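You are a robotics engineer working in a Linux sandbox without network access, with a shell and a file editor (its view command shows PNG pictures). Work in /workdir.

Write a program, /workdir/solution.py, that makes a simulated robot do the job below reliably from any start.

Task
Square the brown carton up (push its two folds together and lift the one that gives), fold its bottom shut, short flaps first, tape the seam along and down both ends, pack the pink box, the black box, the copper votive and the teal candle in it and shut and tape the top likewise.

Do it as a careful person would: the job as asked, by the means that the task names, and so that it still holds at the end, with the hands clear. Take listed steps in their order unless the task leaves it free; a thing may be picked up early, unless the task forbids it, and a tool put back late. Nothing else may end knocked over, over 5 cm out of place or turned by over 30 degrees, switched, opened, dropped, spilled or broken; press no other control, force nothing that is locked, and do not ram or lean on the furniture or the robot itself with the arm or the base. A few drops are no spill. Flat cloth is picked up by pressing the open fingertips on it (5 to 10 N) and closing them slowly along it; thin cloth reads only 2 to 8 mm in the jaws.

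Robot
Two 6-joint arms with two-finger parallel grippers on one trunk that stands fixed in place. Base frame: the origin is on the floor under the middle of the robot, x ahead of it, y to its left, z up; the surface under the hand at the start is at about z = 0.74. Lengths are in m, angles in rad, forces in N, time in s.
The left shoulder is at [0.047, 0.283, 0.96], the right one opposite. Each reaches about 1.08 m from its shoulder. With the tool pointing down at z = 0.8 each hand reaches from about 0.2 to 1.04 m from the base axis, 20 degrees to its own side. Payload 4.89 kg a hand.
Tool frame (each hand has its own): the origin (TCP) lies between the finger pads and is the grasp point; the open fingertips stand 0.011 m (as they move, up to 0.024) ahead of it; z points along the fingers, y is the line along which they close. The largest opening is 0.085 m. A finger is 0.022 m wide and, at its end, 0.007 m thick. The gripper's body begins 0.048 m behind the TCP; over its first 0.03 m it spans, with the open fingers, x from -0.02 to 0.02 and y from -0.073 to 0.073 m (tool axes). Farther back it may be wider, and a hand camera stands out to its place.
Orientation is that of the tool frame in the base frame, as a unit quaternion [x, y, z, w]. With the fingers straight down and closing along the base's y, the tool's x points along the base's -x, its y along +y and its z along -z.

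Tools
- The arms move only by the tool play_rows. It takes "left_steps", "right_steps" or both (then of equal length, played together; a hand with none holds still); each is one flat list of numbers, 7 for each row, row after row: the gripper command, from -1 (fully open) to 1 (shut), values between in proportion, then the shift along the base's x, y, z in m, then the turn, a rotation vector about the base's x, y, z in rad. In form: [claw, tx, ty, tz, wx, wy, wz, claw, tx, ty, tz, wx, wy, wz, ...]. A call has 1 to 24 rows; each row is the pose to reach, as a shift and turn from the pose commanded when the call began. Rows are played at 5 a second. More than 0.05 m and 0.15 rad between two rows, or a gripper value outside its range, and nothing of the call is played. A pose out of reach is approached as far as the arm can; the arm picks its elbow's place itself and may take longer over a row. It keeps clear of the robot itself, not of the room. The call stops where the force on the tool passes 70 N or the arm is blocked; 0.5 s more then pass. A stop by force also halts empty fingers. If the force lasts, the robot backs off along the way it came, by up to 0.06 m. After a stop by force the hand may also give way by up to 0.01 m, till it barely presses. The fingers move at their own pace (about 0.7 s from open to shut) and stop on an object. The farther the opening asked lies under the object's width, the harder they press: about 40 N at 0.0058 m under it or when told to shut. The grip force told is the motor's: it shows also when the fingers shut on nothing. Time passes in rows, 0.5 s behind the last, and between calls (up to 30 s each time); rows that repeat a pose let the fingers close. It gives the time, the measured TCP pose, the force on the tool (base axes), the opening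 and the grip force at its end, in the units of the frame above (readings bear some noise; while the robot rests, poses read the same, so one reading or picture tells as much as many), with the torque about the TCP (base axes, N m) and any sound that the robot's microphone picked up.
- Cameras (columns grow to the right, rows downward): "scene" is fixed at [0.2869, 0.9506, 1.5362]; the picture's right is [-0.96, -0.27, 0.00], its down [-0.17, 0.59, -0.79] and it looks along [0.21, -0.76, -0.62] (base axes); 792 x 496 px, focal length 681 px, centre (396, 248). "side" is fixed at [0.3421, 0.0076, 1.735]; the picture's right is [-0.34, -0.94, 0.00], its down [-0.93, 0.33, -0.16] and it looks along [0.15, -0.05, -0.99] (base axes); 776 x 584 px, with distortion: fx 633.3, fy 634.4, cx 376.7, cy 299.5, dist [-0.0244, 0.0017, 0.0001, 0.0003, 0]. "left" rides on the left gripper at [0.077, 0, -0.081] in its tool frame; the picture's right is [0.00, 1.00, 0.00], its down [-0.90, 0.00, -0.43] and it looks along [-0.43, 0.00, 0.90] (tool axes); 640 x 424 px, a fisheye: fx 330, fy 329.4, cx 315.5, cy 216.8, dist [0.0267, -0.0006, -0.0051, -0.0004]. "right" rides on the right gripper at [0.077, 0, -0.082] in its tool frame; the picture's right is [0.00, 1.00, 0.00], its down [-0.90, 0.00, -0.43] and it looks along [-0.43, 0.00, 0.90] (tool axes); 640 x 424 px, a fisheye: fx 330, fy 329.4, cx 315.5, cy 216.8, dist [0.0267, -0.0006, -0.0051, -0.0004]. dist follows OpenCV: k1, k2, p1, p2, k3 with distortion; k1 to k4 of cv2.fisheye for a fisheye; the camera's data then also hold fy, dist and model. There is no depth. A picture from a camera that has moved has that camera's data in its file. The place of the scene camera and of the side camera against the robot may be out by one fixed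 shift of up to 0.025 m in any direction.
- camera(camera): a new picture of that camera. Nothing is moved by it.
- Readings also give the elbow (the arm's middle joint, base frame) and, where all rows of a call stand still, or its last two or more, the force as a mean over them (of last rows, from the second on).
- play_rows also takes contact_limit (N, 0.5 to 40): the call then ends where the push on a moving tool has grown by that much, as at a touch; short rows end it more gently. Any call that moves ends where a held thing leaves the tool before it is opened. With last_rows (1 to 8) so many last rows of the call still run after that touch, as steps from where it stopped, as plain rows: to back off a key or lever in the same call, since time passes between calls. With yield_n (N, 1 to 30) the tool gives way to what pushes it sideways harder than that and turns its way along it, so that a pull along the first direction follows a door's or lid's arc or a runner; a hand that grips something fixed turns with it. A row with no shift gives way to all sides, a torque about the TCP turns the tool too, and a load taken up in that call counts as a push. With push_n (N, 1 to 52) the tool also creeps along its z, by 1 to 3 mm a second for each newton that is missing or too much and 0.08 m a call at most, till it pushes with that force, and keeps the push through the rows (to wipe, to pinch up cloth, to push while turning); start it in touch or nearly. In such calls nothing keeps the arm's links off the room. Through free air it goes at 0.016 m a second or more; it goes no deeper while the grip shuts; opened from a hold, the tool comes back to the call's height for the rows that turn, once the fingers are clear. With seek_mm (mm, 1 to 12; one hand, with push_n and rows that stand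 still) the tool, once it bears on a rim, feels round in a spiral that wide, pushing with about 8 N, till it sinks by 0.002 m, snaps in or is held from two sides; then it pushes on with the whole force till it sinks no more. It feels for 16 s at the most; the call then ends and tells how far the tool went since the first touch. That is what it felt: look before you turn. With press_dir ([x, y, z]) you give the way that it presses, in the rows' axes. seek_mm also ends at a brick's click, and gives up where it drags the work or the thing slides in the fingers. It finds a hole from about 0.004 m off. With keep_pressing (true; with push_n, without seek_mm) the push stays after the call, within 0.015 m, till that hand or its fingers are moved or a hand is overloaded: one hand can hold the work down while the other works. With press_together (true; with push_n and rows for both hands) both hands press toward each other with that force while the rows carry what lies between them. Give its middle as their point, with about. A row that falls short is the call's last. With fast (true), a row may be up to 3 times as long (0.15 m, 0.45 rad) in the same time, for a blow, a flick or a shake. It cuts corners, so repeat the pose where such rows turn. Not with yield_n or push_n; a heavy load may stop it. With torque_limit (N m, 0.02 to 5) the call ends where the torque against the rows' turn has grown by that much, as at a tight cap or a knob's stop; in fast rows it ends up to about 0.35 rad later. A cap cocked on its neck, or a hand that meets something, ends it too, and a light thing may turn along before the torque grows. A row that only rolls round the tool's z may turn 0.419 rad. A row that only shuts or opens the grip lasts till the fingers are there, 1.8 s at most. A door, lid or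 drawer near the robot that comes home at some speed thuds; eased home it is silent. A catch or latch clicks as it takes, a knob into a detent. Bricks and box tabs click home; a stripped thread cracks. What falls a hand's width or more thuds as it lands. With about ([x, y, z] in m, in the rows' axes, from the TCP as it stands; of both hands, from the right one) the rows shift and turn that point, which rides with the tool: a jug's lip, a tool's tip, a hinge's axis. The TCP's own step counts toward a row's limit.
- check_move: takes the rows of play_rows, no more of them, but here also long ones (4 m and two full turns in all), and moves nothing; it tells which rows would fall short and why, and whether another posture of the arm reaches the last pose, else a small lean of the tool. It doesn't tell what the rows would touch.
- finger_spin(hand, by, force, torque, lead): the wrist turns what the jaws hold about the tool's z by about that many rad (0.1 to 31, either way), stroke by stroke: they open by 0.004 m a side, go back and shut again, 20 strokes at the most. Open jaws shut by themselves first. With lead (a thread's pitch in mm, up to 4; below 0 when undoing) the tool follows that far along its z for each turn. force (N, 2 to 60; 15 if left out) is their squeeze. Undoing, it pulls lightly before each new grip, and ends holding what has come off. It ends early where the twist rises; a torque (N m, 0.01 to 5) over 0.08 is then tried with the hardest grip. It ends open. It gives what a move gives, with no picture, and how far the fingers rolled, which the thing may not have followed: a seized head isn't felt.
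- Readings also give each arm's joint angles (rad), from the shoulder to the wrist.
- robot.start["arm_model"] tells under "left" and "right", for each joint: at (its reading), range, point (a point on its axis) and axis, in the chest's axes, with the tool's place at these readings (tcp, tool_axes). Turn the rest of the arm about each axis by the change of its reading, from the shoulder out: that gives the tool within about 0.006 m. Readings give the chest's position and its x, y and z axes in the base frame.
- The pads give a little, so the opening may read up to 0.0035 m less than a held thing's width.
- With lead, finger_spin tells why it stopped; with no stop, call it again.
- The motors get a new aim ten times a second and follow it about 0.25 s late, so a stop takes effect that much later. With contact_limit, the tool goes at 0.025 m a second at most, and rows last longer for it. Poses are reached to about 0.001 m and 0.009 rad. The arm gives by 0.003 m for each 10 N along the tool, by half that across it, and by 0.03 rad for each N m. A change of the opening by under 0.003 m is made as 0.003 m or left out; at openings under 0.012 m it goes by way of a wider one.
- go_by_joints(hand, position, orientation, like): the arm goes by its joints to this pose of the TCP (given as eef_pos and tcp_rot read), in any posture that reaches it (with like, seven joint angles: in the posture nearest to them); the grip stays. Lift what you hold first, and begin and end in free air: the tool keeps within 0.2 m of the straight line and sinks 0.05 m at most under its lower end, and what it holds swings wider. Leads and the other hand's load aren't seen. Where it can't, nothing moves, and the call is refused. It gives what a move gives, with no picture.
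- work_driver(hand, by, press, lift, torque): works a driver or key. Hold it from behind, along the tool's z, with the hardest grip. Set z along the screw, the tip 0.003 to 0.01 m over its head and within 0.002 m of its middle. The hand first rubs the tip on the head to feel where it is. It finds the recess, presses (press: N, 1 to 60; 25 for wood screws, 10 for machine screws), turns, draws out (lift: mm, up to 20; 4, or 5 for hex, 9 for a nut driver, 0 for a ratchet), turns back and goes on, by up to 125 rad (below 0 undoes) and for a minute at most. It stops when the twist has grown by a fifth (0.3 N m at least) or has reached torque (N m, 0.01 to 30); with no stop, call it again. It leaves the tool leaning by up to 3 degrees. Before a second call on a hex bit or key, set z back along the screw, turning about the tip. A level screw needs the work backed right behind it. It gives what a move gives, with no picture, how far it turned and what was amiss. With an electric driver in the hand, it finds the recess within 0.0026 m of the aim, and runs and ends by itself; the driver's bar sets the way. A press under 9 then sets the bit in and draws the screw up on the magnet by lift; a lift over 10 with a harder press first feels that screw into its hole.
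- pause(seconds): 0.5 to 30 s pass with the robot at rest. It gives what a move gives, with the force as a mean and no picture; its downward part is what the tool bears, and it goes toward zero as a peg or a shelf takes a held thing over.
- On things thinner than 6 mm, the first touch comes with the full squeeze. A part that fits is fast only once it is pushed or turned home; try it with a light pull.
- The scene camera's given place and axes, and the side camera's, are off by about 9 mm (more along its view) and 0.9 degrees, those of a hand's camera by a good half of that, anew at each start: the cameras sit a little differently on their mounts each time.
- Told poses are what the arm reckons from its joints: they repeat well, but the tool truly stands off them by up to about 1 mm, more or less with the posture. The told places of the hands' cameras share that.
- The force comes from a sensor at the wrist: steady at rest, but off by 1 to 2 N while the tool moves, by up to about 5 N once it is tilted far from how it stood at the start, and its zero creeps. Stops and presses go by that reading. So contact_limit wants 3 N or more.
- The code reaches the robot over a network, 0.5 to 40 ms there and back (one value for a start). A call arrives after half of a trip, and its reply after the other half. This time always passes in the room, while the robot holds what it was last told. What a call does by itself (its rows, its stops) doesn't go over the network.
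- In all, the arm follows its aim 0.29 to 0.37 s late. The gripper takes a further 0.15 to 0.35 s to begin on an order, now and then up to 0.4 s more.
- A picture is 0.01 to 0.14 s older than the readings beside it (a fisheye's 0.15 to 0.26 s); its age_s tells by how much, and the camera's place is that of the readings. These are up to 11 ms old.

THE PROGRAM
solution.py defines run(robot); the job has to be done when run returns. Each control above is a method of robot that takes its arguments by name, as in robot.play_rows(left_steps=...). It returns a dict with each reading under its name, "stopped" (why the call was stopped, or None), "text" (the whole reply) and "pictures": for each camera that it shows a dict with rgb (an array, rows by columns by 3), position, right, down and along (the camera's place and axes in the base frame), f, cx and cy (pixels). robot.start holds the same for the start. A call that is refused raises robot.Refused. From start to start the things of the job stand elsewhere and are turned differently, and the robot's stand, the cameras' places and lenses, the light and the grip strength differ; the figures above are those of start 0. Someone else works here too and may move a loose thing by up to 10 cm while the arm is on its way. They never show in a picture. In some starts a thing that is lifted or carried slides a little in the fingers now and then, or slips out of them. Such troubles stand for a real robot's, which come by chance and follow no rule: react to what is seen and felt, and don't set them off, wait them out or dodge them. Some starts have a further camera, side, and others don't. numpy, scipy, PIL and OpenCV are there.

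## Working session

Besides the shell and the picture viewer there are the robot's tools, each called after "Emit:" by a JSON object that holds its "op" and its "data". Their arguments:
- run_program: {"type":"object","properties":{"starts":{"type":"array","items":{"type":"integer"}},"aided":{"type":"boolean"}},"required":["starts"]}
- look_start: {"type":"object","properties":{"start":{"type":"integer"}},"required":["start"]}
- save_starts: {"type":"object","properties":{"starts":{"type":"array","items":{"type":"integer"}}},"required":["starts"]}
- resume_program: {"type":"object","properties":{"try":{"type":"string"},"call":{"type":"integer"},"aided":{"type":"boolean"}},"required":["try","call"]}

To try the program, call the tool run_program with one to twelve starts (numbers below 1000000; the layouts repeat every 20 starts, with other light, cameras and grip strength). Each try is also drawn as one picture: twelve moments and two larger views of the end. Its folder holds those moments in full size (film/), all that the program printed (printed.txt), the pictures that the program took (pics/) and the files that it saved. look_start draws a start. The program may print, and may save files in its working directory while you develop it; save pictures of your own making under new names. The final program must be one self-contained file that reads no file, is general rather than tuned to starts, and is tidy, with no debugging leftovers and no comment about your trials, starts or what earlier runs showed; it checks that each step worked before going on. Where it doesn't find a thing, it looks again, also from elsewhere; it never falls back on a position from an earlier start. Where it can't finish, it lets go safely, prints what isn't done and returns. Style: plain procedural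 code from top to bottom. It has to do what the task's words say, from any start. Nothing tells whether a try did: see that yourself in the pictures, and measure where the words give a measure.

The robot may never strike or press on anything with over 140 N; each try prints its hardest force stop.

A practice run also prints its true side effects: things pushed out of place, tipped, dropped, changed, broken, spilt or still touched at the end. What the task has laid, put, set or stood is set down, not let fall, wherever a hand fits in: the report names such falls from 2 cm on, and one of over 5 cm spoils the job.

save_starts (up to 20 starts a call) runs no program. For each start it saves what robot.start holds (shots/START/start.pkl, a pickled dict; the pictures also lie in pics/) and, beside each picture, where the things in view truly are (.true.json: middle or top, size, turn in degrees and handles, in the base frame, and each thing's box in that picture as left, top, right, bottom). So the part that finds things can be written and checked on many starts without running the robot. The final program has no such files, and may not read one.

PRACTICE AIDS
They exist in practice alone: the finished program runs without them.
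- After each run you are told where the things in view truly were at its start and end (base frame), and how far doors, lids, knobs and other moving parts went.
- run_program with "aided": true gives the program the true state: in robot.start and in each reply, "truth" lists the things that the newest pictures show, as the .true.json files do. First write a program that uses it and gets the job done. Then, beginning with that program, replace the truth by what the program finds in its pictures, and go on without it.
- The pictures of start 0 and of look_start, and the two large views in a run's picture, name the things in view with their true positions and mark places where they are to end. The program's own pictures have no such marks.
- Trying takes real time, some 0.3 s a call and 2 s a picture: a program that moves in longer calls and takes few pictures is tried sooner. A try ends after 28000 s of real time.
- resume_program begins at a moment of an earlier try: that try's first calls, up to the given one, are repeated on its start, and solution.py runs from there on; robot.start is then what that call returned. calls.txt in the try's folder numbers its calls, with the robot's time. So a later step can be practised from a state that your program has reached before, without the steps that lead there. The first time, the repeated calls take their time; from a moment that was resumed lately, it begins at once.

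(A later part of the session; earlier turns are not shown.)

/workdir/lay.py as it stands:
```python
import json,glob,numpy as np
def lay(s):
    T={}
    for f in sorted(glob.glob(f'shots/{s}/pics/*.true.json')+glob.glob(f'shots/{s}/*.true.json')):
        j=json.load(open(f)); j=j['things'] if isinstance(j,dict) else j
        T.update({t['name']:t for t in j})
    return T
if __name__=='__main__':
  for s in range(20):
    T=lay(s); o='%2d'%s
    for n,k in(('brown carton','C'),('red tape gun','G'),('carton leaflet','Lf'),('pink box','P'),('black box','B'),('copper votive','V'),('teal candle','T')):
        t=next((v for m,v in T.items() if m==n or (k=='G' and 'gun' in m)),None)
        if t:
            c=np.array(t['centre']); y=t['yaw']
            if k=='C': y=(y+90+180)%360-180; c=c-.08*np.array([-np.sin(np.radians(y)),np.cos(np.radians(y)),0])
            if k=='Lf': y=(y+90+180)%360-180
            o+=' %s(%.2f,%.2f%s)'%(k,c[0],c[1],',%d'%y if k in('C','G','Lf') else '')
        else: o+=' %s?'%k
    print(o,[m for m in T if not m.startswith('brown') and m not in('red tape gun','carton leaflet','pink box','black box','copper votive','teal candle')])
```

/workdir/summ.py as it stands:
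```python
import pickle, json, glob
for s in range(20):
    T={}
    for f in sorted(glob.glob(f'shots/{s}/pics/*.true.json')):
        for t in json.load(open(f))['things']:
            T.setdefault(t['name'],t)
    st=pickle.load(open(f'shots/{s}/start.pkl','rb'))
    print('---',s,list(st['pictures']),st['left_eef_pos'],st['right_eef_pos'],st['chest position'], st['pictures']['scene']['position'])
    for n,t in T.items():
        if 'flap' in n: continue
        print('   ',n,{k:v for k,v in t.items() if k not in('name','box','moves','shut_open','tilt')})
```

```bash
cd /workdir; cat src/p1_arm.py
```

```text
# ---------------------------------------------------------------- the arms and the room they need

UPPER_ARM, FOREARM, WRIST_OFFSET, WRIST_LINK, HAND_LENGTH = 0.425, 0.392, 0.134, 0.1, 0.242


def skeleton(hand, q):
    """The tool poses, and balls round the arm's links, for joint angles q[..., 6]."""
    side, base = SIDE[hand], W['base'][hand]
    pan, shoulder, elbow, wrist, swivel, roll = np.moveaxis(q, -1, 0)[..., None]
    out = np.cos(pan) * X - side * np.sin(pan) * Y
    inward = -np.sin(pan) * X - side * np.cos(pan) * Y
    upper, fore, back = (np.sin(a) * out + np.cos(a) * Z for a in (shoulder, shoulder + elbow, shoulder + elbow - wrist))
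    link = side * np.cross(back, inward)
    z = np.cos(swivel) * inward - np.sin(swivel) * back
    x = side * np.sin(roll) * np.cross(z, link) - np.cos(roll) * link
    p_elbow = base + UPPER_ARM * upper
    p_wrist = p_elbow + FOREARM * fore
    p_link = p_wrist + WRIST_OFFSET * inward
    p_hand = p_link + WRIST_LINK * link
    T = np.zeros(q.shape[:-1] + (4, 4))
    T[..., :3, :], T[..., 3, 3] = np.stack([x, np.cross(z, x), z, p_hand + HAND_LENGTH * z], -1), 1
    balls = [base + 0.138 * inward + k * UPPER_ARM * upper for k in np.linspace(0, 1, 7)]
    balls += [p_elbow + 0.07 * inward, p_elbow + 0.01 * inward]
    balls += [p_elbow + 0.007 * inward + k * FOREARM * fore for k in np.linspace(1 / 7, 1, 7)]
    balls += [p_wrist - 0.02 * inward, p_wrist + 0.06 * inward, p_link - 0.02 * link, p_link + 0.04 * link]
    balls += [p_hand + k * z for k in (-0.02, 0.03, 0.08)]
    return T, np.stack(balls, -2)


ARM_RADII = vec([0.068] + [0.056] * 5 + [0.068, 0.062, 0.06] + [0.044] * 7 + [0.046] * 4 + [0.046, 0.043, 0.043])


def solve_joints(hand, T):
    """Joint angles for tool poses T[..., 4, 4], with the elbow up; nan where the arm is too short."""
    side = SIDE[hand]
    x, z = T[..., :3, 0], T[..., :3, 2]
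    d = T[..., :3, 3] - HAND_LENGTH * z - W['base'][hand]
    with np.errstate(invalid='ignore'):
        radius = np.sqrt(d[..., 0] ** 2 + d[..., 1] ** 2 - WRIST_OFFSET ** 2)
        pan = -side * np.arctan2(d[..., 1], d[..., 0]) - np.arctan2(WRIST_OFFSET, radius)
        out = np.cos(pan)[..., None] * X - side * np.sin(pan)[..., None] * Y
        inward = -np.sin(pan)[..., None] * X - side * np.cos(pan)[..., None] * Y
        swivel = np.arccos(np.sum(z * inward, -1))
        pitch = np.arctan2(-np.sum(z * out, -1), -z[..., 2])
        link = np.cos(pitch)[..., None] * out - np.sin(pitch)[..., None] * Z
        a, b = radius - WRIST_LINK * np.cos(pitch), d[..., 2] + WRIST_LINK * np.sin(pitch)
        elbow = np.arccos((a * a + b * b - UPPER_ARM ** 2 - FOREARM ** 2) / (2 * UPPER_ARM * FOREARM))
    shoulder = np.arctan2(a, b) - np.arctan2(FOREARM * np.sin(elbow), UPPER_ARM + FOREARM * np.cos(elbow))
    roll = np.arctan2(side * np.sum(x * np.cross(z, link), -1), -np.sum(x * link, -1))
    return np.stack([pan, shoulder, elbow, shoulder + elbow - pitch, swivel, roll], -1)


def hand_balls(gap):
    """Balls (x, y, z, radius) round the gripper and its camera, in the tool frame."""
    end, half = tip_ahead(gap), gap / 2
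    finger = [(x, half + 0.0035, end - 0.004, 0.005) for x in (-0.007, 0.007)]
    finger += [(x, half + 0.007, end - 0.018, 0.009) for x in (-0.004, 0.004)]
    joint, knuckle = vec(0, half + 0.019, end - 0.059, 0.014), vec(0, 0.049 + min(gap / 7, 0.008), -0.07 - 0.28 * gap, 0.014)
    finger += [(0, half + 0.007, end - 0.036, 0.013), (0, half / 2 + 0.012, -0.055, 0.02), joint, (joint + knuckle) / 2, knuckle]
    body = [(0, 0, -0.085, 0.034), (0, 0, -0.12, 0.04), (-0.032, 0, -0.105, 0.027), (0.075, 0, -0.097, 0.027), (0.045, 0, -0.108, 0.024)]
    return vec(body + finger + [(x, -y, z, r) for x, y, z, r in finger])


def block(T, size):
    """An obstacle, as the six planes of a box that stands on the origin of frame T."""
    normals = np.r_[T[:3, :3].T, -T[:3, :3].T]
    reach = vec(size[0] / 2, size[1] / 2, size[2], size[0] / 2, size[1] / 2, 0)
    return np.c_[normals, -normals @ T[:3, 3] - reach]


def ball_gap(balls, obstacles):
    """How far balls[..., n, 4] stay from the nearest obstacle."""
    gap = np.full(balls.shape[:-2], np.inf)
    for planes in obstacles:
        outside = (balls[..., :3] @ planes[:, :3].T + planes[:, 3]).max(-1)
        gap = np.minimum(gap, (outside - balls[..., 3]).min(-1))
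    return gap


def pair_gap(a, b):
    squares = (np.sum(a[..., :3] ** 2, -1)[..., :, None] + np.sum(b[..., :3] ** 2, -1)[..., None, :]
               - 2 * a[..., :3] @ np.swapaxes(b[..., :3], -1, -2))
    return (np.sqrt(np.abs(squares)) - a[..., :, None, 3] - b[..., None, :, 3]).min((-1, -2))


def carried(T, balls):
    """Balls that ride with the poses T[..., 4, 4]."""
    centres = balls[:, :3] @ np.swapaxes(T[..., :3, :3], -1, -2) + T[..., None, :3, 3]
    return np.concatenate([centres, np.broadcast_to(balls[:, 3:], centres.shape[:-1] + (1,))], -1)


def arm_balls(hand, q, gap, load=None):
    T, centres = skeleton(hand, q)
    arm = np.concatenate([centres, np.broadcast_to(ARM_RADII[:, None], centres.shape[:-1] + (1,))], -1)
    return np.concatenate([arm, carried(T, hand_balls(gap) if load is None else np.r_[hand_balls(gap), load])], -2)


def arm_room(hand, q, balls, obstacles):
    """The least room that an arm has to obstacles, to itself and (as a length) to its joints' limits."""
    low, high = W['limits'][hand]
    slack = np.minimum(q - low, high - q).min(-1) * 0.3
    own = np.minimum(pair_gap(balls[..., :5, :], balls[..., 18:, :]), pair_gap(balls[..., 9:17, :], balls[..., 23:, :])) + 0.015
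    table = (balls[..., 2] - balls[..., 3]).min(-1) - TABLE + 0.025
    return np.nan_to_num(np.min([slack, own, table, ball_gap(balls, obstacles)], 0), nan=-1)


def room(q, obstacles, gaps, loads=None):
    """The least room that the arms have at joint angles q[hand][..., 6]."""
    balls = {hand: arm_balls(hand, q[hand], gaps[hand], (loads or {}).get(hand)) for hand in q}
    least = [arm_room(hand, q[hand], balls[hand], obstacles) for hand in q]
    if len(q) == 2:
        least.append(np.nan_to_num(pair_gap(balls['left'][..., 6:, :], balls['right'][..., 6:, :]), nan=-1))
    return np.min(np.broadcast_arrays(*least), 0)


def obstacles(*but):
    return [planes for name, planes in W['blocks'].items() if name not in but]


def joint_route(start, goal, blocks, gaps, moving):
    """Corner points (12 angles each) of a short way between two postures that keeps clear of everything."""
    def judge(corners):
        share = np.linspace(0, 1, 15)[:, None]
        q = (corners[:, :-1, None] * (1 - share) + corners[:, 1:, None] * share).reshape(len(corners), -1, 12)
        free = room({'left': q[..., :6], 'right': q[..., 6:]}, blocks, gaps, W['load'])
        near = np.minimum(free[:, :1] + 0.05 * np.abs(q - start).max(-1), free[:, -1:] + 0.05 * np.abs(q - goal).max(-1))
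        lack = np.maximum(np.minimum(0.04, near - 0.003) - free, 0).max(1)
        return np.abs(np.diff(corners, axis=1)).max(-1).sum(-1) + 150 * lack, lack

    best = np.linspace(start, goal, 4)
    cost, lack = (value[0] for value in judge(best[None]))
    dice = np.random.default_rng(0)
    spread = moving * np.tile([0.3, 0.25, 0.25, 0.35, 0.35, 0.4], 2)
    for attempt in range(16):
        if lack < (0.002 if attempt < 4 else 0.012):
            break
        corners = np.repeat(best[None], 60, 0)
        if attempt % 4 == 0:
            share = np.repeat(np.sort(dice.choice([0, 0.3, 0.7, 1], (60, 2, 2)), 1), 6, 2)
            corners[:, 1:3] = start + share * (goal - start)
            corners[:, 1:3, [1, 7]] -= moving[[1, 7]] * dice.uniform(0, 0.4, (60, 1, 2))
        corners[:, 1:3] += dice.normal(size=(60, 2, 12)) * spread * dice.uniform(0, 1, (60, 1, 1)) ** 2
        costs, lacks = judge(corners)
        if costs.min() < cost:
            best, cost, lack = corners[costs.argmin()], costs.min(), lacks[costs.argmin()]
    if lack > 0.028:
        raise Stuck('no free way for the arms')
    return best


def travel(left=None, right=None, but=(), **openings):
    """Take the hands through free air to these poses, round whatever stands in the way."""
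    goals = {hand: T for hand, T in zip(HANDS, (left, right)) if T is not None}
    gaps = {hand: max(opening(hand), openings.get(hand + '_gap', 0)) for hand in HANDS}
    W['grip'].update({key[:-4]: value for key, value in openings.items()})
    for _ in range(3):
        start = np.concatenate([solve_joints(hand, W['aim'][hand]) for hand in HANDS])
        goal = np.concatenate([solve_joints(hand, goals.get(hand, W['aim'][hand])) for hand in HANDS])
        if np.isnan(goal + start).any():
            raise Stuck('a pose is out of reach')
        corners = joint_route(start, goal, obstacles(*but), gaps, np.repeat([hand in goals for hand in HANDS], 6))
        fine = np.concatenate([np.linspace(a, b, 80) for a, b in zip(corners, corners[1:])])
        poses = {hand: skeleton(hand, fine[:, 6 * i:6 * i + 6])[0] for i, hand in enumerate(HANDS) if hand in goals}
        effort = [np.abs(np.diff(fine, axis=0)).max(1) / 0.16]
        for T in poses.values():
            effort.append(norm(np.diff(T[:, :3, 3], axis=0), axis=1) / 0.042)
            effort.append(norm(np.diff(T[:, :3, :3], axis=0), axis=(1, 2)) / np.sqrt(2) / 0.125)
        spent = np.r_[0, np.cumsum(np.max(effort, 0))]
        picks = np.searchsorted(spent, np.linspace(0, spent[-1], int(spent[-1]) + 2)[1:-1])
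        stop = move(**{hand: [*T[picks], goals[hand]] for hand, T in poses.items()}, step=0.049, hold=2)
        if not stop:
            note(W['reply'], goals)
            return
    must(stop, 'on the way')


def start_up(robot):
    W.update(robot=robot, at={}, aim={}, grip={}, load={}, heard=[], base={}, limits={}, mount={}, askew={}, things={})
    note(robot.start, HANDS)
    for hand in HANDS:
        model = robot.start['arm_model'][hand]
        W['grip'][hand] = opening(hand)
        W['base'][hand] = vec(robot.start['chest position']) + model['point'][0]
        W['mount'][hand] = inv(W['at'][hand]) @ camera_pose(robot.start['pictures'][hand])
        W['askew'][hand] = np.eye(4)
        W['limits'][hand] = np.delete(model['range'], 2, 0).T
        W['limits'][hand][:, 4] = np.radians([15, 165])
        W['limits'][hand][0, 2] = np.radians(15)
    W['blocks'] = {'bench': block(up(0.7), (0.35, 1.3, 0.1)), 'mast': block(shift(-0.06, 0, 0.7), (0.06, 0.06, 1.2))}
```

```bash
cd /workdir; cat src/p2_see.py src/p3_fit.py
```

```text
# ---------------------------------------------------------------- the hand cameras

def camera_pose(picture):
    axes = np.c_[picture['right'], picture['down'], picture['along']]
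    return pose(picture['position'], Rotation.from_matrix(axes).as_matrix())


def viewpoint(hand, eye, target, toward):
    """The tool pose from which the hand's camera looks at target, with its picture's foot toward that side."""
    along = unit(vec(target) - eye)
    down = unit(toward - along * (toward @ along))
    return pose(eye, np.c_[np.cross(down, along), down, along]) @ inv(W['mount'][hand])


def fisheye(view, angle):
    return angle * np.polyval([*view['dist'][::-1], 1], angle * angle)


def project(view, points):
    local = apply(inv(view['told'] @ W['askew'][view['hand']]), points)
    radius = np.hypot(local[..., 0], local[..., 1]) + 1e-9
    scale = fisheye(view, np.minimum(np.arctan2(radius, local[..., 2]), 1.5)) / radius
    return local[..., :2] * scale[..., None] * view['focal'] + view['centre']


def rays(view, pixels):
    """The directions of these pixels in the camera's own frame."""
    offset = (pixels - view['centre']) / view['focal']
    radius = norm(offset, axis=-1, keepdims=True) + 1e-9
    angle = np.interp(radius, fisheye(view, np.linspace(0, 1.5, 400)), np.linspace(0, 1.5, 400))
    return np.concatenate([offset / radius * np.sin(angle), np.cos(angle)], -1)


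def sample(image, pixels):
    """The image's values at these pixels; nan outside it."""
    rows = pixels.reshape(-1, pixels.shape[-2], 2).astype(np.float32)
    values = [cv2.remap(image, rows[i:i + 30000], None, cv2.INTER_LINEAR, borderValue=[np.nan] * 4)
              for i in range(0, len(rows), 30000)]
    return np.concatenate(values).reshape(pixels.shape[:-1] + image.shape[2:])


def make_view(hand, picture):
    """A picture with its colours balanced on the grey table, and nan where the robot is in the way."""
    view = {'hand': hand, 'told': camera_pose(picture), 'dist': picture['dist'], 'raw': picture['rgb'],
            'focal': vec(picture['f'], picture['fy']), 'centre': vec(picture['cx'], picture['cy'])}
    hidden = (cv2.blur(picture['rgb'].max(2), (5, 5)) < 3).astype(np.uint8)
    for other in HANDS:
        for ball in arm_balls(other, solve_joints(other, W['at'][other]), opening(other)):
            local = apply(inv(view['told']), ball[:3])
            if local[2] > max(ball[3], 0.2 * norm(local)):
                size = 1.15 * np.arcsin(ball[3] / norm(local)) * picture['f'] + 14
                cv2.circle(hidden, project(view, ball[:3]).astype(int), int(size), 1, -1)
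    colours = cv2.GaussianBlur(picture['rgb'].astype(np.float32), (0, 0), 0.6) + 1
    colours[hidden > 0] = np.nan
    seen = colours[::3, ::3].reshape(-1, 3)
    seen = seen[(seen[:, 1] > 70) & (seen.max(1) < 235)]
    tints = np.log(seen / seen[:, 1:2])
    tint = np.zeros(3)
    for width in (0.2, 0.12, 0.08, 0.05):
        near = norm(tints - tint, axis=1) < width
        tint = np.median(tints[near], 0) if near.sum() > 200 else tint
    level = np.median(seen[near, 1]) if near.sum() > 200 else 140
    view['colours'] = (colours / np.exp(tint) / level).astype(np.float32)
    return view


def look(hand):
    reply = W['robot'].camera(camera=hand)
    note(reply)
    return make_view(hand, reply['pictures'][hand])


def calibrate(views):
    """Find how each camera truly sits on its hand, from spots that several pictures show."""
    sift = cv2.SIFT_create(1500, contrastThreshold=0.02, enable_precise_upscale=True)
    spots = []
    for view in views:
        points, codes = sift.detectAndCompute(cv2.cvtColor(view['raw'], cv2.COLOR_RGB2GRAY),
                                              np.isfinite(view['colours'][..., 0]).astype(np.uint8))
        spots.append((rays(view, vec([point.pt for point in points])), codes))
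    pairs = []
    for i, j in itertools.combinations(range(len(views)), 2):
        found = [(a.queryIdx, a.trainIdx) for a, b in cv2.BFMatcher().knnMatch(spots[i][1], spots[j][1], k=2)
                 if a.distance < 0.75 * b.distance]
        if found:
            first, second = np.transpose(found)
            pairs.append((i, j, spots[i][0][first], spots[j][0][second]))

    def askew(values):
        return {hand: pose(v[:3], Rotation.from_rotvec(v[3:]).as_matrix()) for hand, v in zip(HANDS, values.reshape(2, 6))}

    def misses(values):
        mounts = askew(values)
        frames = [view['told'] @ mounts[view['hand']] for view in views]
        out = []
        for i, j, a, b in pairs:
            a, b, line = a @ frames[i][:3, :3].T, b @ frames[j][:3, :3].T, unit(frames[j][:3, 3] - frames[i][:3, 3])
            across = np.cross(a, line)
            out.append(np.sum(across * b, 1) / np.hypot(norm(across, axis=1), norm(np.cross(b, line), axis=1)))
        return np.concatenate(out) * 330

    values = np.zeros(12)
    for scale in (4, 1.5, 0.5):
        good = np.abs(misses(values)) < 4 * scale
        values = least_squares(lambda v: np.r_[misses(v)[good], v * np.tile(np.repeat([60, 30], 3), 2)], values,
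                               loss='cauchy', f_scale=scale, x_scale=0.01).x
    W['askew'] = askew(values)
    return good.sum()


# ---------------------------------------------------------------- finding things by their outlines

def ramp(value, low, high):
    return np.clip((value - low) / (high - low), 0, 1)


def printed(light):
    """How much fine bright print there is about each pixel."""
    light = np.nan_to_num(light)
    return cv2.blur(cv2.morphologyEx(light, cv2.MORPH_TOPHAT, np.ones((5, 5))), (11, 11))


# How much a pixel looks like each kind of thing, from its log red/green, log blue/green and log brightness.
TONES = {
    'card': lambda r, b, l: ramp(r - b, 0.08, 0.38) * ramp(-b - 0.5 * r, -0.06, 0.03),
    'tape': lambda r, b, l: ramp(r - b, 0.55, 0.8) * ramp(-b, 0.3, 0.45),
    'red': lambda r, b, l: ramp(r + 0.6 * b, 0.1, 0.55) * ramp(b, 0.3, 0.1),
    'pink': lambda r, b, l: ramp(r + b, 0.03, 0.13) * ramp(b, -0.03, 0.02) * ramp(l, -0.6, -0.3),
    'teal': lambda r, b, l: ramp(-r, 0.08, 0.38) * ramp(b, 0.2, 0.1),
    'black': lambda r, b, l: np.maximum(ramp(-l, 0.15, 0.65), ramp(printed(l), 0.03, 0.1)) * ramp(np.abs(r + b / 2), 0.15, 0.07),
    'copper': lambda r, b, l: ramp(r, 0.05, 0.25) * ramp(r + b, -0.04, 0.06) * ramp(b, 0.03, -0.02) * ramp(r, 0.8, 0.65),
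    'grey': lambda r, b, l: ramp(np.hypot(r, b), 0.2, 0.08) * ramp(l, -0.7, -0.35),
    'paper': lambda r, b, l: ramp(l, 0.0, 0.25) * ramp(r - b, 0.02, 0.07) * ramp(r - b, 0.33, 0.22),
    'glow': lambda r, b, l: ramp(l, 0.25, 0.45) * ramp(np.hypot(r, b), 0.2, 0.12),
    'any': lambda r, b, l: np.dstack([2.5 * r, 2.5 * b, l]),
}


def tone(view, kind):
    if kind not in view:
        red, green, blue = np.moveaxis(np.log(view['colours']), -1, 0)
        view[kind] = TONES[kind](red - green, blue - green, green).astype(np.float32)
    return view[kind]


def contrast(inner, outer, kind):
    return np.tanh(2 * norm(inner - outer, axis=-1)) if kind == 'any' else inner - outer


def rectangle(x0, x1, y0, y1, z):
    return vec((x0, y0, z), (x1, y0, z), (x1, y1, z), (x0, y1, z))


def disc(x, y, radius, z):
    angles = np.arange(0, 360, 15)
    return np.c_[x + radius * cos(angles), y + radius * sin(angles), np.full(24, z)]


def prism(top, depth):
    """The faces of a solid that reaches this far down from its top face."""
    return [top] + [vec(a, b, b - depth * Z, a - depth * Z) for a, b in zip(top, np.roll(top, -1, 0))]


def outline(faces):
    """Points along the faces' edges, as weights on the faces' corners; and for each its edge's way and outward way."""
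    corners = np.concatenate(faces)
    spacing = np.ptp(corners, axis=0).max() / 24
    weights, ways, outs, first = [], [], [], 0
    for face in faces:
        for i, (a, b) in enumerate(zip(face, np.roll(face, -1, 0))):
            count, way, radial = int(norm(b - a) / spacing) + 1, unit(b - a), a - face.mean(0)
            row = np.zeros((count, len(corners)))
            row[:, first + (i + 1) % len(face)] = (np.arange(count) + 0.5) / count
            row[:, first + i] = 1 - row.sum(1)
            weights.append(row)
            ways += [way] * count
            outs += [unit(radial - way * (radial @ way))] * count
        first += len(face)
    return np.concatenate(weights), vec(ways), vec(outs)


def rim(view, faces, points, ways, outs):
    """The points' pixels and outward normals, and which of them lie on the solid's silhouette."""
    pixels = project(view, points)
    normals = unit(project(view, points + 0.001 * ways) - pixels)[:, ::-1] * [1, -1]
    normals *= np.sign(np.sum(normals * (project(view, points + 0.001 * outs) - pixels), 1))[:, None]
    filled = np.zeros(view['raw'].shape[:2], np.uint8)
    for face in faces:
        border = np.linspace(face, np.roll(face, -1, 0), 6, axis=1).reshape(-1, 3)
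        cv2.fillPoly(filled, [np.round(project(view, border) * 16).astype(np.int32)], 1, shift=4)
    outside = sample(filled.astype(np.float32), pixels[:, None] + normals[:, None] * [[2.5], [4.5]]).max(1) < 0.5
    return pixels, normals, outside


def grid(x, y, half_x, half_y, step):
    """Points on the table's plane round x, y."""
    xs, ys = (middle + step * np.arange(-round(half / step), round(half / step) + 1) for middle, half in ((x, half_x), (y, half_y)))
    return np.stack(np.meshgrid(xs, ys, [TABLE]), -1).reshape(-1, 3)


def search(faces, kind, views, places, yaws, inset, near=None):
    """The x, y and yaw at which the shape is most plainly of its kind inside and not outside, and its score.

    A solid is judged by the silhouette that it shows at the pose near; flat faces need no such pose."""
    weights, ways, outs = outline(faces)
    points = weights @ np.concatenate(faces)
    places = places[:, None]
    picks = [np.arange(len(points)) for _ in views]
    if near is not None:
        placed = [apply(near, face) for face in faces]
        picks = [np.flatnonzero(rim(view, placed, apply(near, points), ways @ near[:3, :3].T, outs @ near[:3, :3].T)[2]) for view in views]

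    def score(origins, axes, most):
        total, count = np.zeros(len(origins)), np.zeros(len(origins))
        for view, pick in zip(views, picks):
            pick = pick[np.linspace(0, len(pick) - 1, min(most, len(pick))).astype(int)]
            if len(pick):
                inner, outer = (sample(tone(view, kind), project(view, origins + (points + s * inset * outs)[pick] @ axes)) for s in (-1, 1))
                steps = contrast(inner, outer, kind)
                total += np.nansum(steps, 1)
                count += np.isfinite(steps).sum(1) + 0.1 * len(pick)
        return total / np.maximum(count, 1)

    turns = np.stack([turn(Z, yaw)[:3, :3].T for yaw in yaws])
    rough = np.stack([score(places, axes, 12) for axes in turns])
    which_yaw, which_place = np.unravel_index(np.argsort(-rough, axis=None)[:400], rough.shape)
    fine = score(places[which_place], turns[which_yaw], 100)
    best = fine.argmax()
    return vec(*places[which_place[best], 0, :2], yaws[which_yaw[best]]), fine[best]


def fit(shape, kind, views, start, trust=(), reaches=(10, 6, 3, 3), frame=flat_pose):
    """Move a shape (x, y, yaw, then the shape's own values, each known to about trust) onto its edges in the views.

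    Returns the values, and the share of its visible outline that then lies on an edge."""
    def faces_at(values):
        return [apply(frame(*values[:3]), face) for face in shape(*values[3:])]

    values = vec(start)
    scale = vec(0.05, 0.05, 30, *trust)
    for reach in reaches:
        faces = faces_at(values)
        weights, ways, outs = outline(faces)
        offsets = np.arange(-reach - 1.5, reach + 1.6, 0.5)
        middles, edges, visible = offsets[3:-3], [], 0
        for view in views:
            pixels, normals, outside = rim(view, faces, weights @ np.concatenate(faces), ways, outs)
            profile = sample(tone(view, kind), pixels[:, None] + offsets[:, None] * normals[:, None])
            drop = contrast(profile[:, :-6], profile[:, 6:], kind)
            if kind == 'any':
                outside |= weights[:, :len(faces[0])].any(1)
            outside &= np.isfinite(drop).all(1)
            drop = np.nan_to_num(drop).clip(0)
            peak = middles[(drop * (1 - 0.4 * np.abs(middles) / reach)).argmax(1)]
            drop = drop ** 2 * (np.abs(middles - peak[:, None]) < 2.1)
            found = pixels + normals * (drop @ middles / (drop.sum(1) + 1e-9))[:, None]
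            good = outside & (drop.max(1) > 0.06)
            edges.append((view, weights[good], found[good], normals[good]))
            visible += outside.sum()

        def misses(trial):
            corners = np.concatenate(faces_at(trial))
            return np.concatenate([np.sum((project(view, w @ corners) - found) * normals, 1) for view, w, found, normals in edges]
                                  + [(trial - start) / scale])

        values = least_squares(misses, values, x_scale=scale, loss='cauchy', f_scale=reach / 4, max_nfev=12).x
    return values, (np.abs(misses(values)[:-len(values)]) < 1.8).sum() / (visible + 5)


# ---------------------------------------------------------------- the things

# Half the carton's length and width between its walls' middles, the flaps' length, and the height of the
# long flaps' hinges when it stands on its open top flaps and when it stands on its shut bottom.
LONG, SHORT, FLAP, BOTTOM_UP, UPRIGHT = 0.107, 0.082, 0.081, 0.182, 0.105
LYING = pose((0.1315, 0, 0.0837), np.c_[Y, -Z, -X])

# name: (tone, length (0 if round), width, height)
GOODS = {'pink box': ('pink', 0.09, 0.048, 0.046), 'black box': ('black', 0.08, 0.045, 0.034),
         'copper votive': ('copper', 0, 0.05, 0.062), 'teal candle': ('teal', 0, 0.048, 0.066)}


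def flat_shape():
    return (prism(rectangle(-0.1315, 0.1315, -0.182, 0.022, 0.012), 0.009) + prism(rectangle(-0.1315, 0.1315, 0, 0.182, 0.0035), 0.0035)
            + [rectangle(-0.128, 0.128, 0.02, 0.182, 0.009), rectangle(-0.05, 0.05, -0.186, 0.186, 0.008)])


def carton_shape(hinge, shear, *bends):
    """The set-up carton with its upper flaps (far, left, near, right) bent inward by so many degrees."""
    skew = np.eye(3)
    skew[1, 0] = np.tan(np.radians(shear))
    faces = []
    for out, bend in zip((X, Y, -X, -Y), bends):
        along = np.cross(Z, out)
        half, width, top = (LONG, SHORT, hinge - 0.0035) if out[0] else (SHORT, LONG, hinge)
        crease, way = out * (half + 0.001) + top * Z, FLAP * (Z * cos(bend) - out * sin(bend))
        faces.append(vec([crease + s * (width + 0.001) * along - z * Z for s, z in ((-1, 0), (1, 0), (1, top), (-1, top))]) @ skew)
        faces.append(vec([crease + s * (width - 0.005) * along + k * way for s, k in ((-1, 0), (1, 0), (1, 1), (-1, 1))]) @ skew)
    return faces


def good_shape(name):
    _, length, width, height = GOODS[name]
    if length:
        return prism(rectangle(-length / 2, length / 2, -width / 2, width / 2, height), height)
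    return prism(disc(0, 0, width / 2, height), 0.01)


def gun_shape():
    return [disc(0.037, 0.0095, 0.0385, 0.054)] + prism(rectangle(-0.1535, -0.027, -0.029, -0.007, 0.041), 0.024)


def leaflet_shape():
    return [vec((-0.0965, -0.21, 0.002), (0.0965, -0.21, 0.265), (0.0965, 0.21, 0.265), (-0.0965, 0.21, 0.002))]


def table_shape():
    return [rectangle(0, 0.6, 0, 0.9, 0)]


def place_thing(name, T):
    """Note where a thing is, and the room that it takes."""
    W['things'][name] = T
    if name in GOODS:
        _, length, width, height = GOODS[name]
        W['blocks'][name] = block(T, (length or width, width, height))
        if not length:
            W['blocks'][name] = np.r_[W['blocks'][name], block(T @ turn(Z, 45), (width, width, height))]
    elif name == 'gun':
        W['blocks'][name] = np.r_[block(T, (0.31, 0.128, 0.058)), block(T @ shift(0, -0.008, 0) @ turn(Z, 14), (1, 0.16, 0.058))]
    elif name == 'leaflet':
        slope = T[:3, :3] @ unit((-0.265, 0, 0.193))
        W['blocks'][name] = np.r_[block(T, (0.2, 0.425, 0.268)), [[*slope, -slope @ apply(T, (-0.1, 0, 0))]]]
    elif name == 'lamp':
        W['blocks'][name] = block(T @ up(-0.7), (0.1, 0.32, 1.0))
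    elif name == 'flat':
        W['blocks']['carton'] = block(T, (0.263, 0.372, 0.013))
```

```bash
cd /workdir; cat src/p4_moves.py src/x_survey.py; cat dev.py
```

```text
# ---------------------------------------------------------------- the hands' paths, in the carton's own frame
# x runs along the seam, y to the left and z up from the table. A path is a list of (left, right) tool poses.

ROLLER = vec(0.1415, -0.0505, 0)
GUN_LEAN = 27
GUN_BALLS = vec([(0.1415, -0.0505, z, 0.016) for z in (-0.015, 0.015)] + [(0.1, -0.03, 0, 0.03), (0.038, 0.009, 0, 0.06)]
                + [(x, -0.018, 0, 0.017) for x in (-0.145, -0.12, -0.095)])
GUN_BALLS[:, 2] += 0.029
SPOTS = {'pink box': (0.036, 0.029, 0.028, 4), 'black box': (-0.036, -0.031, 0.025, 4),
         'copper votive': (0.038, -0.048, 0.026, 10), 'teal candle': (-0.038, 0.046, 0.024, 10)}


def touching(point, normal, z, x, gap=0.0):
    """The pose in which the shut fingertips, or with a gap the one on the normal's side, touch a face at this point."""
    axes = tool(point, z, x)[:3, :3]
    thick = 0.0035 if gap else 0.007
    return tip(point + normal * (0.011 * abs(normal @ axes[:, 0]) + thick * abs(normal @ axes[:, 1])), z, x, gap)


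def on_flap(out, hinge, bend, radius, face=1):
    """A point on the outer (or inner) face of the flap on that side, and the face's normal."""
    half, height = (LONG, hinge - 0.0035) if out[0] else (SHORT, hinge)
    normal = face * (out * cos(bend) + Z * sin(bend))
    return out * (half - radius * sin(bend)) + Z * (height + radius * cos(bend)) + 0.0018 * normal, normal


def slide_pair(height):
    """Both hands, shut, over the flat carton's walls."""
    return [tip((0, side * 0.1, height), lean(10, side * Y), -X) for side in (1, -1)]


def at_fold(side, y, z, tilt, along):
    return tool((along, y, z), lean(tilt, side * Y), Y) @ shift(side * 0.011, 0, -tip_ahead(0.05))


def squaring_pair(angle, squeeze, along=0.0):
    """Both hands at the flat carton's folds when its short walls stand at this angle, pushed together by so much."""
    left = vec(0.185 - 0.16 * (1 - cos(min(angle, 90))), 0.0033)
    foot = left - (0.21, 0)
    right = foot + 0.16 * vec(-cos(angle), sin(angle))
    inward = squeeze * unit(left - right)
    sink = np.interp(angle, (30, 45), (0, 0.015))
    right += sink * (vec(sin(6), -1) if angle < 84 else vec(cos(angle), -sin(angle)))
    return [at_fold(1, left[0] - inward[0], left[1], np.interp(angle, (45, 100), (6, 30)), along),
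            at_fold(-1, *(right + inward), 6, along)]


def pinch_pair(slant):
    """Both hands on the short bottom flaps of the sleeve."""
    return [tool((side * LONG, 0, 0.2435), (0, cos(slant), -sin(slant)), Z) for side in (1, -1)]


def carry_frames(start, end, middle, height):
    """Frames that lift the carton, turn it about its middle with that at this height, and set it down."""
    first, last = start @ shift(middle), end @ shift(middle)
    high = [up(TABLE + height - T[2, 3]) @ T for T in (first, last)]
    return [T @ shift(-vec(middle)) for T in [first] + [blend(*high, k) for k in np.linspace(0, 1, 9)] + [last]]


def short_flaps_path(hinge, splay):
    """The left hand folds the far flap; the open right hand folds the near one and comes down on both."""
    path = []
    for far, near, radius in ((0, 0, 0.061), (12, 12, 0.061), (25, 25, 0.061), (40, 36, 0.061), (58, 44, 0.056),
                              (76, 52, 0.049), (90, 64, 0.042), (90, 78, 0.042), (90, 92, 0.042)):
        path.append([shift(0, 0.03, 0) @ touching(*on_flap(X, hinge, far, radius), lean(42, X), Y),
                     shift(0.046, -0.017, 0) @ touching(*on_flap(-X, hinge, near, 0.061), lean(7, -Y), Y, WIDE)])
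    outside = [shift(side * (0.012 + FLAP * sin(splay)), 0, 0) @ T for side, T in zip((1, -1), path[0])]
    return [[up(0.05) @ T for T in outside], outside] + path


def left_flap_path(hinge, splay):
    path = [shift(-0.045, 0, 0) @ touching(*on_flap(Y, hinge, bend, radius), lean(45, Y), Y)
            for bend, radius in ((0, 0.065), (15, 0.065), (30, 0.065), (45, 0.063), (60, 0.058), (75, 0.052), (90, 0.046))]
    outside = shift(0, 0.012 + FLAP * sin(splay), -0.005) @ path[0]
    return [shift(0, 0.01, 0.045) @ outside, outside] + path


def right_flap_path(hinge, splay):
    """The half-open right hand folds the right flap and comes down on both long flaps."""
    path = [shift(0.06, 0.0335, 0) @ touching(*on_flap(-Y, hinge, bend, 0.0485), lean(20, X), -X, 0.06) for bend in range(0, 91, 15)]
    outside = shift(0, -0.012 - FLAP * sin(splay), 0) @ path[0]
    return [up(0.06) @ outside, outside] + path


def side_hold(hinge):
    return touching(*on_flap(-Y, hinge, 90, 0.022), lean(40, -Y), -X) @ np.eye(4)


def gun_grip(slant):
    """The left hand on the gun's handle, in the frame of the gun as it lies."""
    return tool((-0.052, -0.018, 0.029), lean(slant, -X), -X)


def taping_pose(hinge, x, z, pitch):
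    """The left hand when the gun's roller is at x and so far over the hinges, with the gun pitched head forward."""
    axes = np.c_[(sin(pitch), 0, -cos(pitch)), (-cos(pitch), 0, -sin(pitch)), Y]
    return pose(vec(x, 0, hinge + z) - axes @ (ROLLER + 0.029 * Z), axes) @ gun_grip(GUN_LEAN)


def gun_load(slant):
    return carried(inv(gun_grip(slant)), GUN_BALLS)


def squeeze_pair(frame, point, gap, spread):
    """Both hands' fingertips at this distance from the long walls, either side of a point of the carton."""
    middle = apply(frame, point)
    return [tip(middle + side * (SHORT + 0.0018 + gap) * Y, (0.707 * cos(spread), -side * sin(spread), -0.707 * cos(spread)),
                side * Y * (1 if spread < 40 else -1), 0.06) @ shift(0.011 if spread < 40 else -0.011, 0, 0) for side in (1, -1)]


def splay_path(out):
    """Both hands, shut, bend two opposite top flaps outward."""
    aside = np.cross(Z, out) * (0.02 if out[0] else -0.03)
    path = [[shift(side * aside) @ touching(*on_flap(side * out, UPRIGHT, bend, 0.066, -1), lean(12, side * out), side * out)
             for side in (1, -1)] for bend in (0, -12, -24, -36, -48)]
    inside = [shift(-side * 0.012 * out) @ T for side, T in zip((1, -1), path[0])]
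    return [[up(0.045) @ T for T in inside], inside] + path


def good_grip(name):
    """The right hand on a good, in the good's frame; it leans toward its camera, which is on the good's +x side."""
    _, _, width, height = GOODS[name]
    return tip((0, 0, height - SPOTS[name][2]), lean(SPOTS[name][3], X), X, width)


def packed_pose(name):
    x, y = SPOTS[name][:2]
    return shift(x, y, 0.0075) @ turn(Z, -90 * np.sign(y))


def box_balls(x, y, z0, z1):
    """Small balls over the faces of a box."""
    cells = vec(list(itertools.product(range(5), range(4), range(5))))
    cells = cells[((cells == 0) | (cells == (4, 3, 4))).any(1)]
    return np.c_[cells / (4, 3, 4) * (2 * x, 2 * y, z1 - z0) + (-x, -y, z0), np.full(len(cells), 0.004)]


# ---------------------------------------------------------------- choosing where to work

def leg(left=None, right=None, gaps=(0, 0), load=None):
    """A stretch of work to be checked for room: each hand's poses and opening, and what the left hand carries."""
    poses = {hand: np.reshape(T, (-1, 4, 4)) for hand, T in zip(HANDS, (left, right)) if T is not None}
    return poses, dict(zip(HANDS, gaps)), {'left': load}


def least_room(frames, legs, blocks, least=None):
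    """For each frame, the least room that the arms have on these legs; frames with none are not followed up."""
    least = np.full(len(frames), 0.04) if least is None else least.copy()
    for poses, gaps, loads in legs:
        alive = np.flatnonzero(least > 0)
        for part in np.array_split(alive, len(alive) // 400 + 1) if len(alive) else ():
            q = {hand: solve_joints(hand, frames[part, None] @ T) for hand, T in poses.items()}
            free = room(q, blocks, gaps, loads).min(1)
            for angles in q.values():
                free[(np.abs(np.diff(angles, axis=1)) > 2.6).any((1, 2))] = -1
            least[part] = np.minimum(least[part], free)
    return least


def table_room(frames, x, y):
    """How far a rectangle of these half sizes stays inside the table's front and right edges."""
    corners = carried(inv(W['things']['table']) @ frames, np.c_[rectangle(-x, x, -y, y, 0), np.zeros(4)])
    return corners[..., :2].min((-1, -2))


def closing_legs(hinge, splay):
    short = short_flaps_path(hinge, splay)
    left, right = left_flap_path(hinge, splay), right_flap_path(hinge, splay)
    return [leg(*zip(*[short[i] for i in (1, 5, -1)]), gaps=(0, WIDE)), leg([left[1], left[-1]], short[-1][1], (0, WIDE)),
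            leg(left[-1], [right[1], right[-1]], (0, 0.06))]


def taping_legs(hinge):
    first = [taping_pose(hinge, *at) for at in ((-0.14, -0.047, 15), (-0.045, 0.012, -3))]
    second = [taping_pose(hinge, *at) for at in ((-0.04, 0.012, -5), (0.09, 0.012, -52), (0.125, -0.052, -52), (0.14, -0.04, -35))]
    return [leg(second, side_hold(hinge), (0.022, 0), gun_load(GUN_LEAN)),
            leg(first, right_flap_path(hinge, 0)[-1], (0.022, 0.06), gun_load(GUN_LEAN))]


# The taped carton's frame as it stands bottom up, lies on its end and stands upright, and where it is squeezed.
TUMBLES = [np.eye(4), shift(-0.093, 0, 0.1088) @ turn(Y, 90), shift(0, 0, 0.186) @ turn(Y, 180)]
SQUEEZED = [(0, 0, 0.13), (0, 0, 0.12)]


def tumble_path(k, start, end, spread, gap):
    """Both hands' poses through the k-th quarter turn, from carton frame start to end, and the carton's frames."""
    frames = carry_frames(start @ TUMBLES[k], end @ TUMBLES[k + 1], (0, 0, 0.093), 0.165)
    grips = [inv(TUMBLES[k]) @ T for T in squeeze_pair(TUMBLES[k], SQUEEZED[k], gap, spread)]
    return [[frame @ T for T in grips] for frame in frames], frames


def tumble_legs(spread):
    base = up(TABLE)
    return [leg(*zip(*[[inv(base) @ T for T in pair] for pair in tumble_path(k, base, base, spread, 0.012)[0][::5]]), gaps=(0.06, 0.06))
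            for k in (1, 0)]


def packing_legs():
    splays = [leg(*zip(*splay_path(out)[1::5])) for out in (X, Y)]
    return splays + [leg(right=[up(h) @ packed_pose(name) @ good_grip(name) for h in (0, 0.2)], gaps=(0, 0.055)) for name in GOODS]


def choose_station():
    """The places to fold, tape and pack the carton at, best first, each with its room and the way to squeeze it there."""
    middle = W['things']['flat'][:2, 3]
    frames = vec([pose(place) @ turn(Z, yaw) for place in grid(*middle, 0.26, 0.24, 0.02) for yaw in range(0, 81, 8)])
    blocks, no_gun = obstacles('carton'), obstacles('carton', 'gun')
    least = np.minimum(table_room(frames, 0.11, 0.085), 0.04)
    for balls, near in ((box_balls(0.125, 0.1, 0.01, 0.26), blocks), (box_balls(0.145, 0.12, 0.15, 0.19), blocks)):
        alive = least > 0
        least[alive] = np.minimum(least[alive], ball_gap(carried(frames[alive], balls), near))
    least = least_room(frames, taping_legs(UPRIGHT), [W['blocks'][name] for name in ('bench', 'mast', 'leaflet', 'lamp')], least)
    least = least_room(frames, taping_legs(BOTTOM_UP), no_gun, least)
    least = least_room(frames, closing_legs(UPRIGHT, 25) + closing_legs(BOTTOM_UP, 0) + packing_legs(), blocks, least)
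    options = [(free, i, spread) for spread in (32, 45) for i, free in enumerate(least_room(frames, tumble_legs(spread), blocks, least)) if free > 0]
    return [(free, frames[i], spread) for free, i, spread in sorted(options, key=lambda o: -o[0])]


def camera_pose(picture):
    return pose(picture['position'], Rotation.from_matrix(np.c_[picture['right'], picture['down'], picture['along']]).as_matrix())


def viewpoint(hand, eye, target, toward):
    along = unit(vec(target) - eye)
    down = unit(toward - along * (toward @ along))
    return pose(eye, np.c_[np.cross(down, along), down, along]) @ inv(W['mount'][hand])


SURVEY = {'left': [((0.38, 0.35, 1.3), (0.62, 0.35), 0), ((0.55, 0.24, 1.26), (0.6, -0.1), -75), ((0.55, 0.42, 1.28), (0.65, 0.55), 70), ((0.56, 0.25, 1.23), (0.56, 0.2), 0)],
          'right': [((0.32, -0.18, 1.3), (0.55, -0.15), 0), ((0.5, -0.25, 1.36), (0.6, -0.42), -70), ((0.55, -0.14, 1.26), (0.6, 0.18), 75), ((0.54, -0.14, 1.23), (0.54, -0.12), 0)]}


def survey_poses(k):
    return [viewpoint(hand, eye, (*target, W['table']), vec(cos(yaw), sin(yaw), 0)) for hand in HANDS for eye, target, yaw in [SURVEY[hand][k]]]


def run(robot):
    import pickle
    start_up(robot)
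    W['mount'] = {hand: inv(W['at'][hand]) @ camera_pose(robot.start['pictures'][hand]) for hand in HANDS}
    move(*[up(1.13 - W['aim'][hand][2, 3]) @ W['aim'][hand] for hand in HANDS])
    W['blocks']['unknown'] = block(shift(0.9, 0, 0), (1.3, 2, 1.05))
    out = []
    for k in range(4):
        travel(*survey_poses(k))
        for hand in HANDS:
            r = robot.camera(camera=hand)
            p = r['pictures'][hand]
            out.append(dict({a: b for a, b in p.items() if a != 'rgb'}, hand=hand, at=dict(W['at']), truth=r.get('truth')))
    pickle.dump(out, open('views.pkl', 'wb'))
import pickle,glob,time,json,os,sys
exec(''.join(open(f).read() for f in sorted(glob.glob('/workdir/src/p[0-9]*.py'))))
from lay import lay
class R: pass
def boot(s):
    W.clear(); r=R(); r.start=pickle.load(open(f'/workdir/shots/{s%20}/start.pkl','rb')); start_up(r)
    W['mount']={h:inv(W['at'][h])@camera_pose(r.start['pictures'][h]) for h in HANDS}
    W['askew']={h:np.eye(4) for h in HANDS}
    return r
def survey_views(s):
    boot(s); d=sorted(glob.glob(f'/workdir/runs/02[23]_start{s}'))[-1]; out=pickle.load(open(d+'/views.pkl','rb'))
    fs=[f for f in sorted(glob.glob(d+'/pics/*.png')) if '/000_' not in f]; V=[]; T=lay(s%20)
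    for p,f in zip(out,fs):
        p['rgb']=cv2.imread(f)[:,:,::-1].copy(); W['at']=p['at']; V.append(make_view(p['hand'],p))
        W['mount'][p['hand']]=inv(p['at'][p['hand']])@camera_pose(p)
        t=p['truth']; T.update({x['name']:x for x in (t['things'] if isinstance(t,dict) else t)})
    return V,T
def show(ims,f='/workdir/v/a.png',cols=4,w=480):
    ims=[cv2.resize(np.ascontiguousarray(i),(w,int(w*ims[0].shape[0]/ims[0].shape[1])),interpolation=cv2.INTER_AREA if w<=i.shape[1] else cv2.INTER_CUBIC) for i in ims]
    ims=[i if i.ndim==3 else cv2.cvtColor(i,cv2.COLOR_GRAY2RGB) for i in ims]
    ims+=[ims[0]*0]*(-len(ims)%cols)
    cv2.imwrite(f,np.vstack([np.hstack(ims[i:i+cols]) for i in range(0,len(ims),cols)])[:,:,::-1])
def u8(c,k=140): return np.clip(np.nan_to_num(c*k,nan=0),0,255).astype(np.uint8)
np.set_printoptions(suppress=True,precision=4,linewidth=200)
def draw(v,faces,im=None,col=(0,255,0)):
    im=u8(v['colours']) if im is None else im
    for f in faces:
        b=np.linspace(f,np.roll(f,-1,0),8,axis=1).reshape(-1,3); cv2.polylines(im,[np.round(project(v,b)*16).astype(np.int32)],True,col,1,cv2.LINE_AA,4)
    return im
def crop(im,uv,r): return cv2.getRectSubPix(im,(2*r,2*r),tuple(map(float,np.clip(uv,0,[639,423]))))
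ar=np.arange
def truth_world(s):
    r=boot(s); cache='/workdir/v/world%d.pkl'%s
    if not os.path.exists(cache):
        T=lay(s); th={}
        if s<10: V,T=survey_views(s); calibrate(V)
        else: V=[make_view(h,r.start['pictures'][h]) for h in HANDS]
        g,sc=search(table_shape(),'grey',V,grid(.32,-.25,.28,.26,.01),[0,-45],.02); th['table']=flat_pose(*fit(table_shape,'grey',V,g)[0])
        F=lambda n,dy=0: flat_pose(*T[n]['centre'][:2],T[n]['yaw']+dy)
        th['flat']=F('brown carton',90)@shift(0,-.08,0)
        for n in GOODS: th[n]=F(n)
        if 'red tape gun' in T: th['gun']=F('red tape gun')
        else: th['gun']=flat_pose(*fit(gun_shape,'red',V,search(gun_shape()[:2],'red',V,grid(.65,.4,.35,.3,.012),ar(-90,91,10),.009)[0])[0])
        if 'carton leaflet' in T: th['leaflet']=F('carton leaflet',90)
        else: th['leaflet']=flat_pose(*fit(leaflet_shape,'paper',V,search(leaflet_shape(),'paper',V,grid(.82,0,.28,.42,.02),ar(-64,33,6),.012)[0])[0])
        th['lamp']=th['table']@shift(.439,-.27,0)
        pickle.dump(th,open(cache,'wb'))
    for n,T in pickle.load(open(cache,'rb')).items(): place_thing(n,T)
def xy(T): return '(%.3f %.3f %.0f)'%(T[0,3],T[1,3],heading(T))
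```

```bash
cd /workdir; wc -l lib.py flaps.py gun.py e1.py mk lay.py mont.py summ.py; cat mk; cat lay.py; cat mont.py; cat flaps.py; cat gun.py; ls runs
```

```text
  100 lib.py
    9 flaps.py
   10 gun.py
   25 e1.py
   11 mk
   19 lay.py
   10 mont.py
   11 summ.py
  195 total
#!/usr/bin/env python3
import sys,pickle,glob,re,subprocess,base64,zlib
a=sys.argv[1:]; files=[x for x in a if x.endswith('.py')]; rest=[x for x in a if not x.endswith('.py')]
s=open('lib.py').read()+''.join(open(f).read() for f in files)
if rest:
    d=glob.glob('runs/%03d_*'%int(rest[0]))[0]; t=float(rest[1]) if len(rest)>1 else 1e9
    L=[e for e in pickle.load(open(d+'/state.pkl','rb')) if e['t']<=t+.051][-1:]
    c=[l.split() for l in open(d+'/calls.txt')]; c=[x for x in c if float(x[1])<=L[0]['t']+.051 and x[3]!='camera'][-1]
    print('resume',d[5:],'call',c)
    s=s.replace('LOG=[]','import base64,zlib\nLOG=pickle.loads(zlib.decompress(base64.b64decode(%r)))'%base64.b64encode(zlib.compress(pickle.dumps(L))))
open('solution.py','w').write(s); compile(s,'solution.py','exec'); subprocess.run('date')
import json,glob,numpy as np
def lay(s):
    T={}
    for f in sorted(glob.glob(f'shots/{s}/pics/*.true.json')+glob.glob(f'shots/{s}/*.true.json')):
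        j=json.load(open(f)); j=j['things'] if isinstance(j,dict) else j
        T.update({t['name']:t for t in j})
    return T
if __name__=='__main__':
  for s in range(20):
    T=lay(s); o='%2d'%s
    for n,k in(('brown carton','C'),('red tape gun','G'),('carton leaflet','Lf'),('pink box','P'),('black box','B'),('copper votive','V'),('teal candle','T')):
        t=next((v for m,v in T.items() if m==n or (k=='G' and 'gun' in m)),None)
        if t:
            c=np.array(t['centre']); y=t['yaw']
            if k=='C': y=(y+90+180)%360-180; c=c-.08*np.array([-np.sin(np.radians(y)),np.cos(np.radians(y)),0])
            if k=='Lf': y=(y+90+180)%360-180
            o+=' %s(%.2f,%.2f%s)'%(k,c[0],c[1],',%d'%y if k in('C','G','Lf') else '')
        else: o+=' %s?'%k
    print(o,[m for m in T if not m.startswith('brown') and m not in('red tape gun','carton leaflet','pink box','black box','copper votive','teal candle')])
import sys, cv2, numpy as np
def mont(files,out,cols,w=None):
    ims=[cv2.imread(f) for f in files]
    if w is None: w=ims[0].shape[1]
    h=int(round(w*ims[0].shape[0]/ims[0].shape[1]))
    ims=[cv2.resize(i,(w,h),interpolation=cv2.INTER_AREA) for i in ims]
    while len(ims)%cols: ims.append(np.zeros_like(ims[0]))
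    cv2.imwrite(out,np.vstack([np.hstack(ims[i:i+cols]) for i in range(0,len(ims),cols)]))
if __name__=='__main__':
    mont(sys.argv[4:],sys.argv[1],int(sys.argv[2]),int(sys.argv[3]))
def lean(deg,toward): return -Z*np.cos(rad(deg))-unit(toward)*np.sin(rad(deg))
def on_flap(side,half,top,a,r):
    return side*(half-r*np.sin(rad(a))+.002*np.cos(rad(a)))+Z*(top+r*np.cos(rad(a))+.002*np.sin(rad(a)))
def flap_poses(C,H):
    def Ls(a,r): return C@tip(on_flap(X,.107,H-.004,a,r)+.004*X+.004*Z,lean(35,X),x=Y)
    def Rs(a,r): return C@tip(on_flap(-X,.107,H-.004,a,r)+.0425*X-.005*Y,lean(0,-Y),x=Y*-1,w=.085)
    def Ll(a,r): return C@tip(on_flap(Y,.082,H,a,r)+.004*Y+.004*Z-.0*X,lean(35,Y),x=-X)
    def Rl(a,r): return C@tip(on_flap(-Y,.082,H,a,r)+.03*Y+.055*X,lean(10,X),x=X,w=.06)
    return Ls,Rs,Ll,Rl
ROLLER=A(.1415,-.0505,0)
def grip_on_gun(beta,side,x=-.05): return tool([x,-.018,0],[np.sin(rad(beta)),0,-np.cos(rad(beta))],x=side*X)
def gun_at(C,p,psi):
    c,s=np.cos(rad(psi)),np.sin(rad(psi)); R=np.c_[[s,0,-c],[-c,0,-s],[0,1,0]]
    return C@pose(A(p)-R@ROLLER,R)
def gun_truth(g,cam='scene'):
    t=snap(cam).get('red tape gun')
    if t is None: print('   no gun'); return
    G=inv(S['at']['left']@inv(g)); c=G@A(*t['centre'],1); h=G@A(*t['handles'][0],1); d=(c-h)[:3]
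    print('   gun off',(c[:3]*1000).round(),'twist %.1f lean %.1f'%(np.degrees(np.arctan2(d[2],d[0])),np.degrees(np.arctan2(d[1],d[0]))-10.8),'tq',S['r']['left_ft_torque'],S['r']['left_opening'])
002_start0
003_start0
004_start0
005_start0
006_start0
007_start0
008_start0
009_start0
010_start0
011_start0
012_start0
013_start0
014_start0
015_start0
016_start0
017_start0
018_start0
019_start0
020_start0
021_start0
022_start0
022_start1
022_start2
022_start3
022_start4
022_start5
022_start6
022_start7
022_start8
022_start9
```

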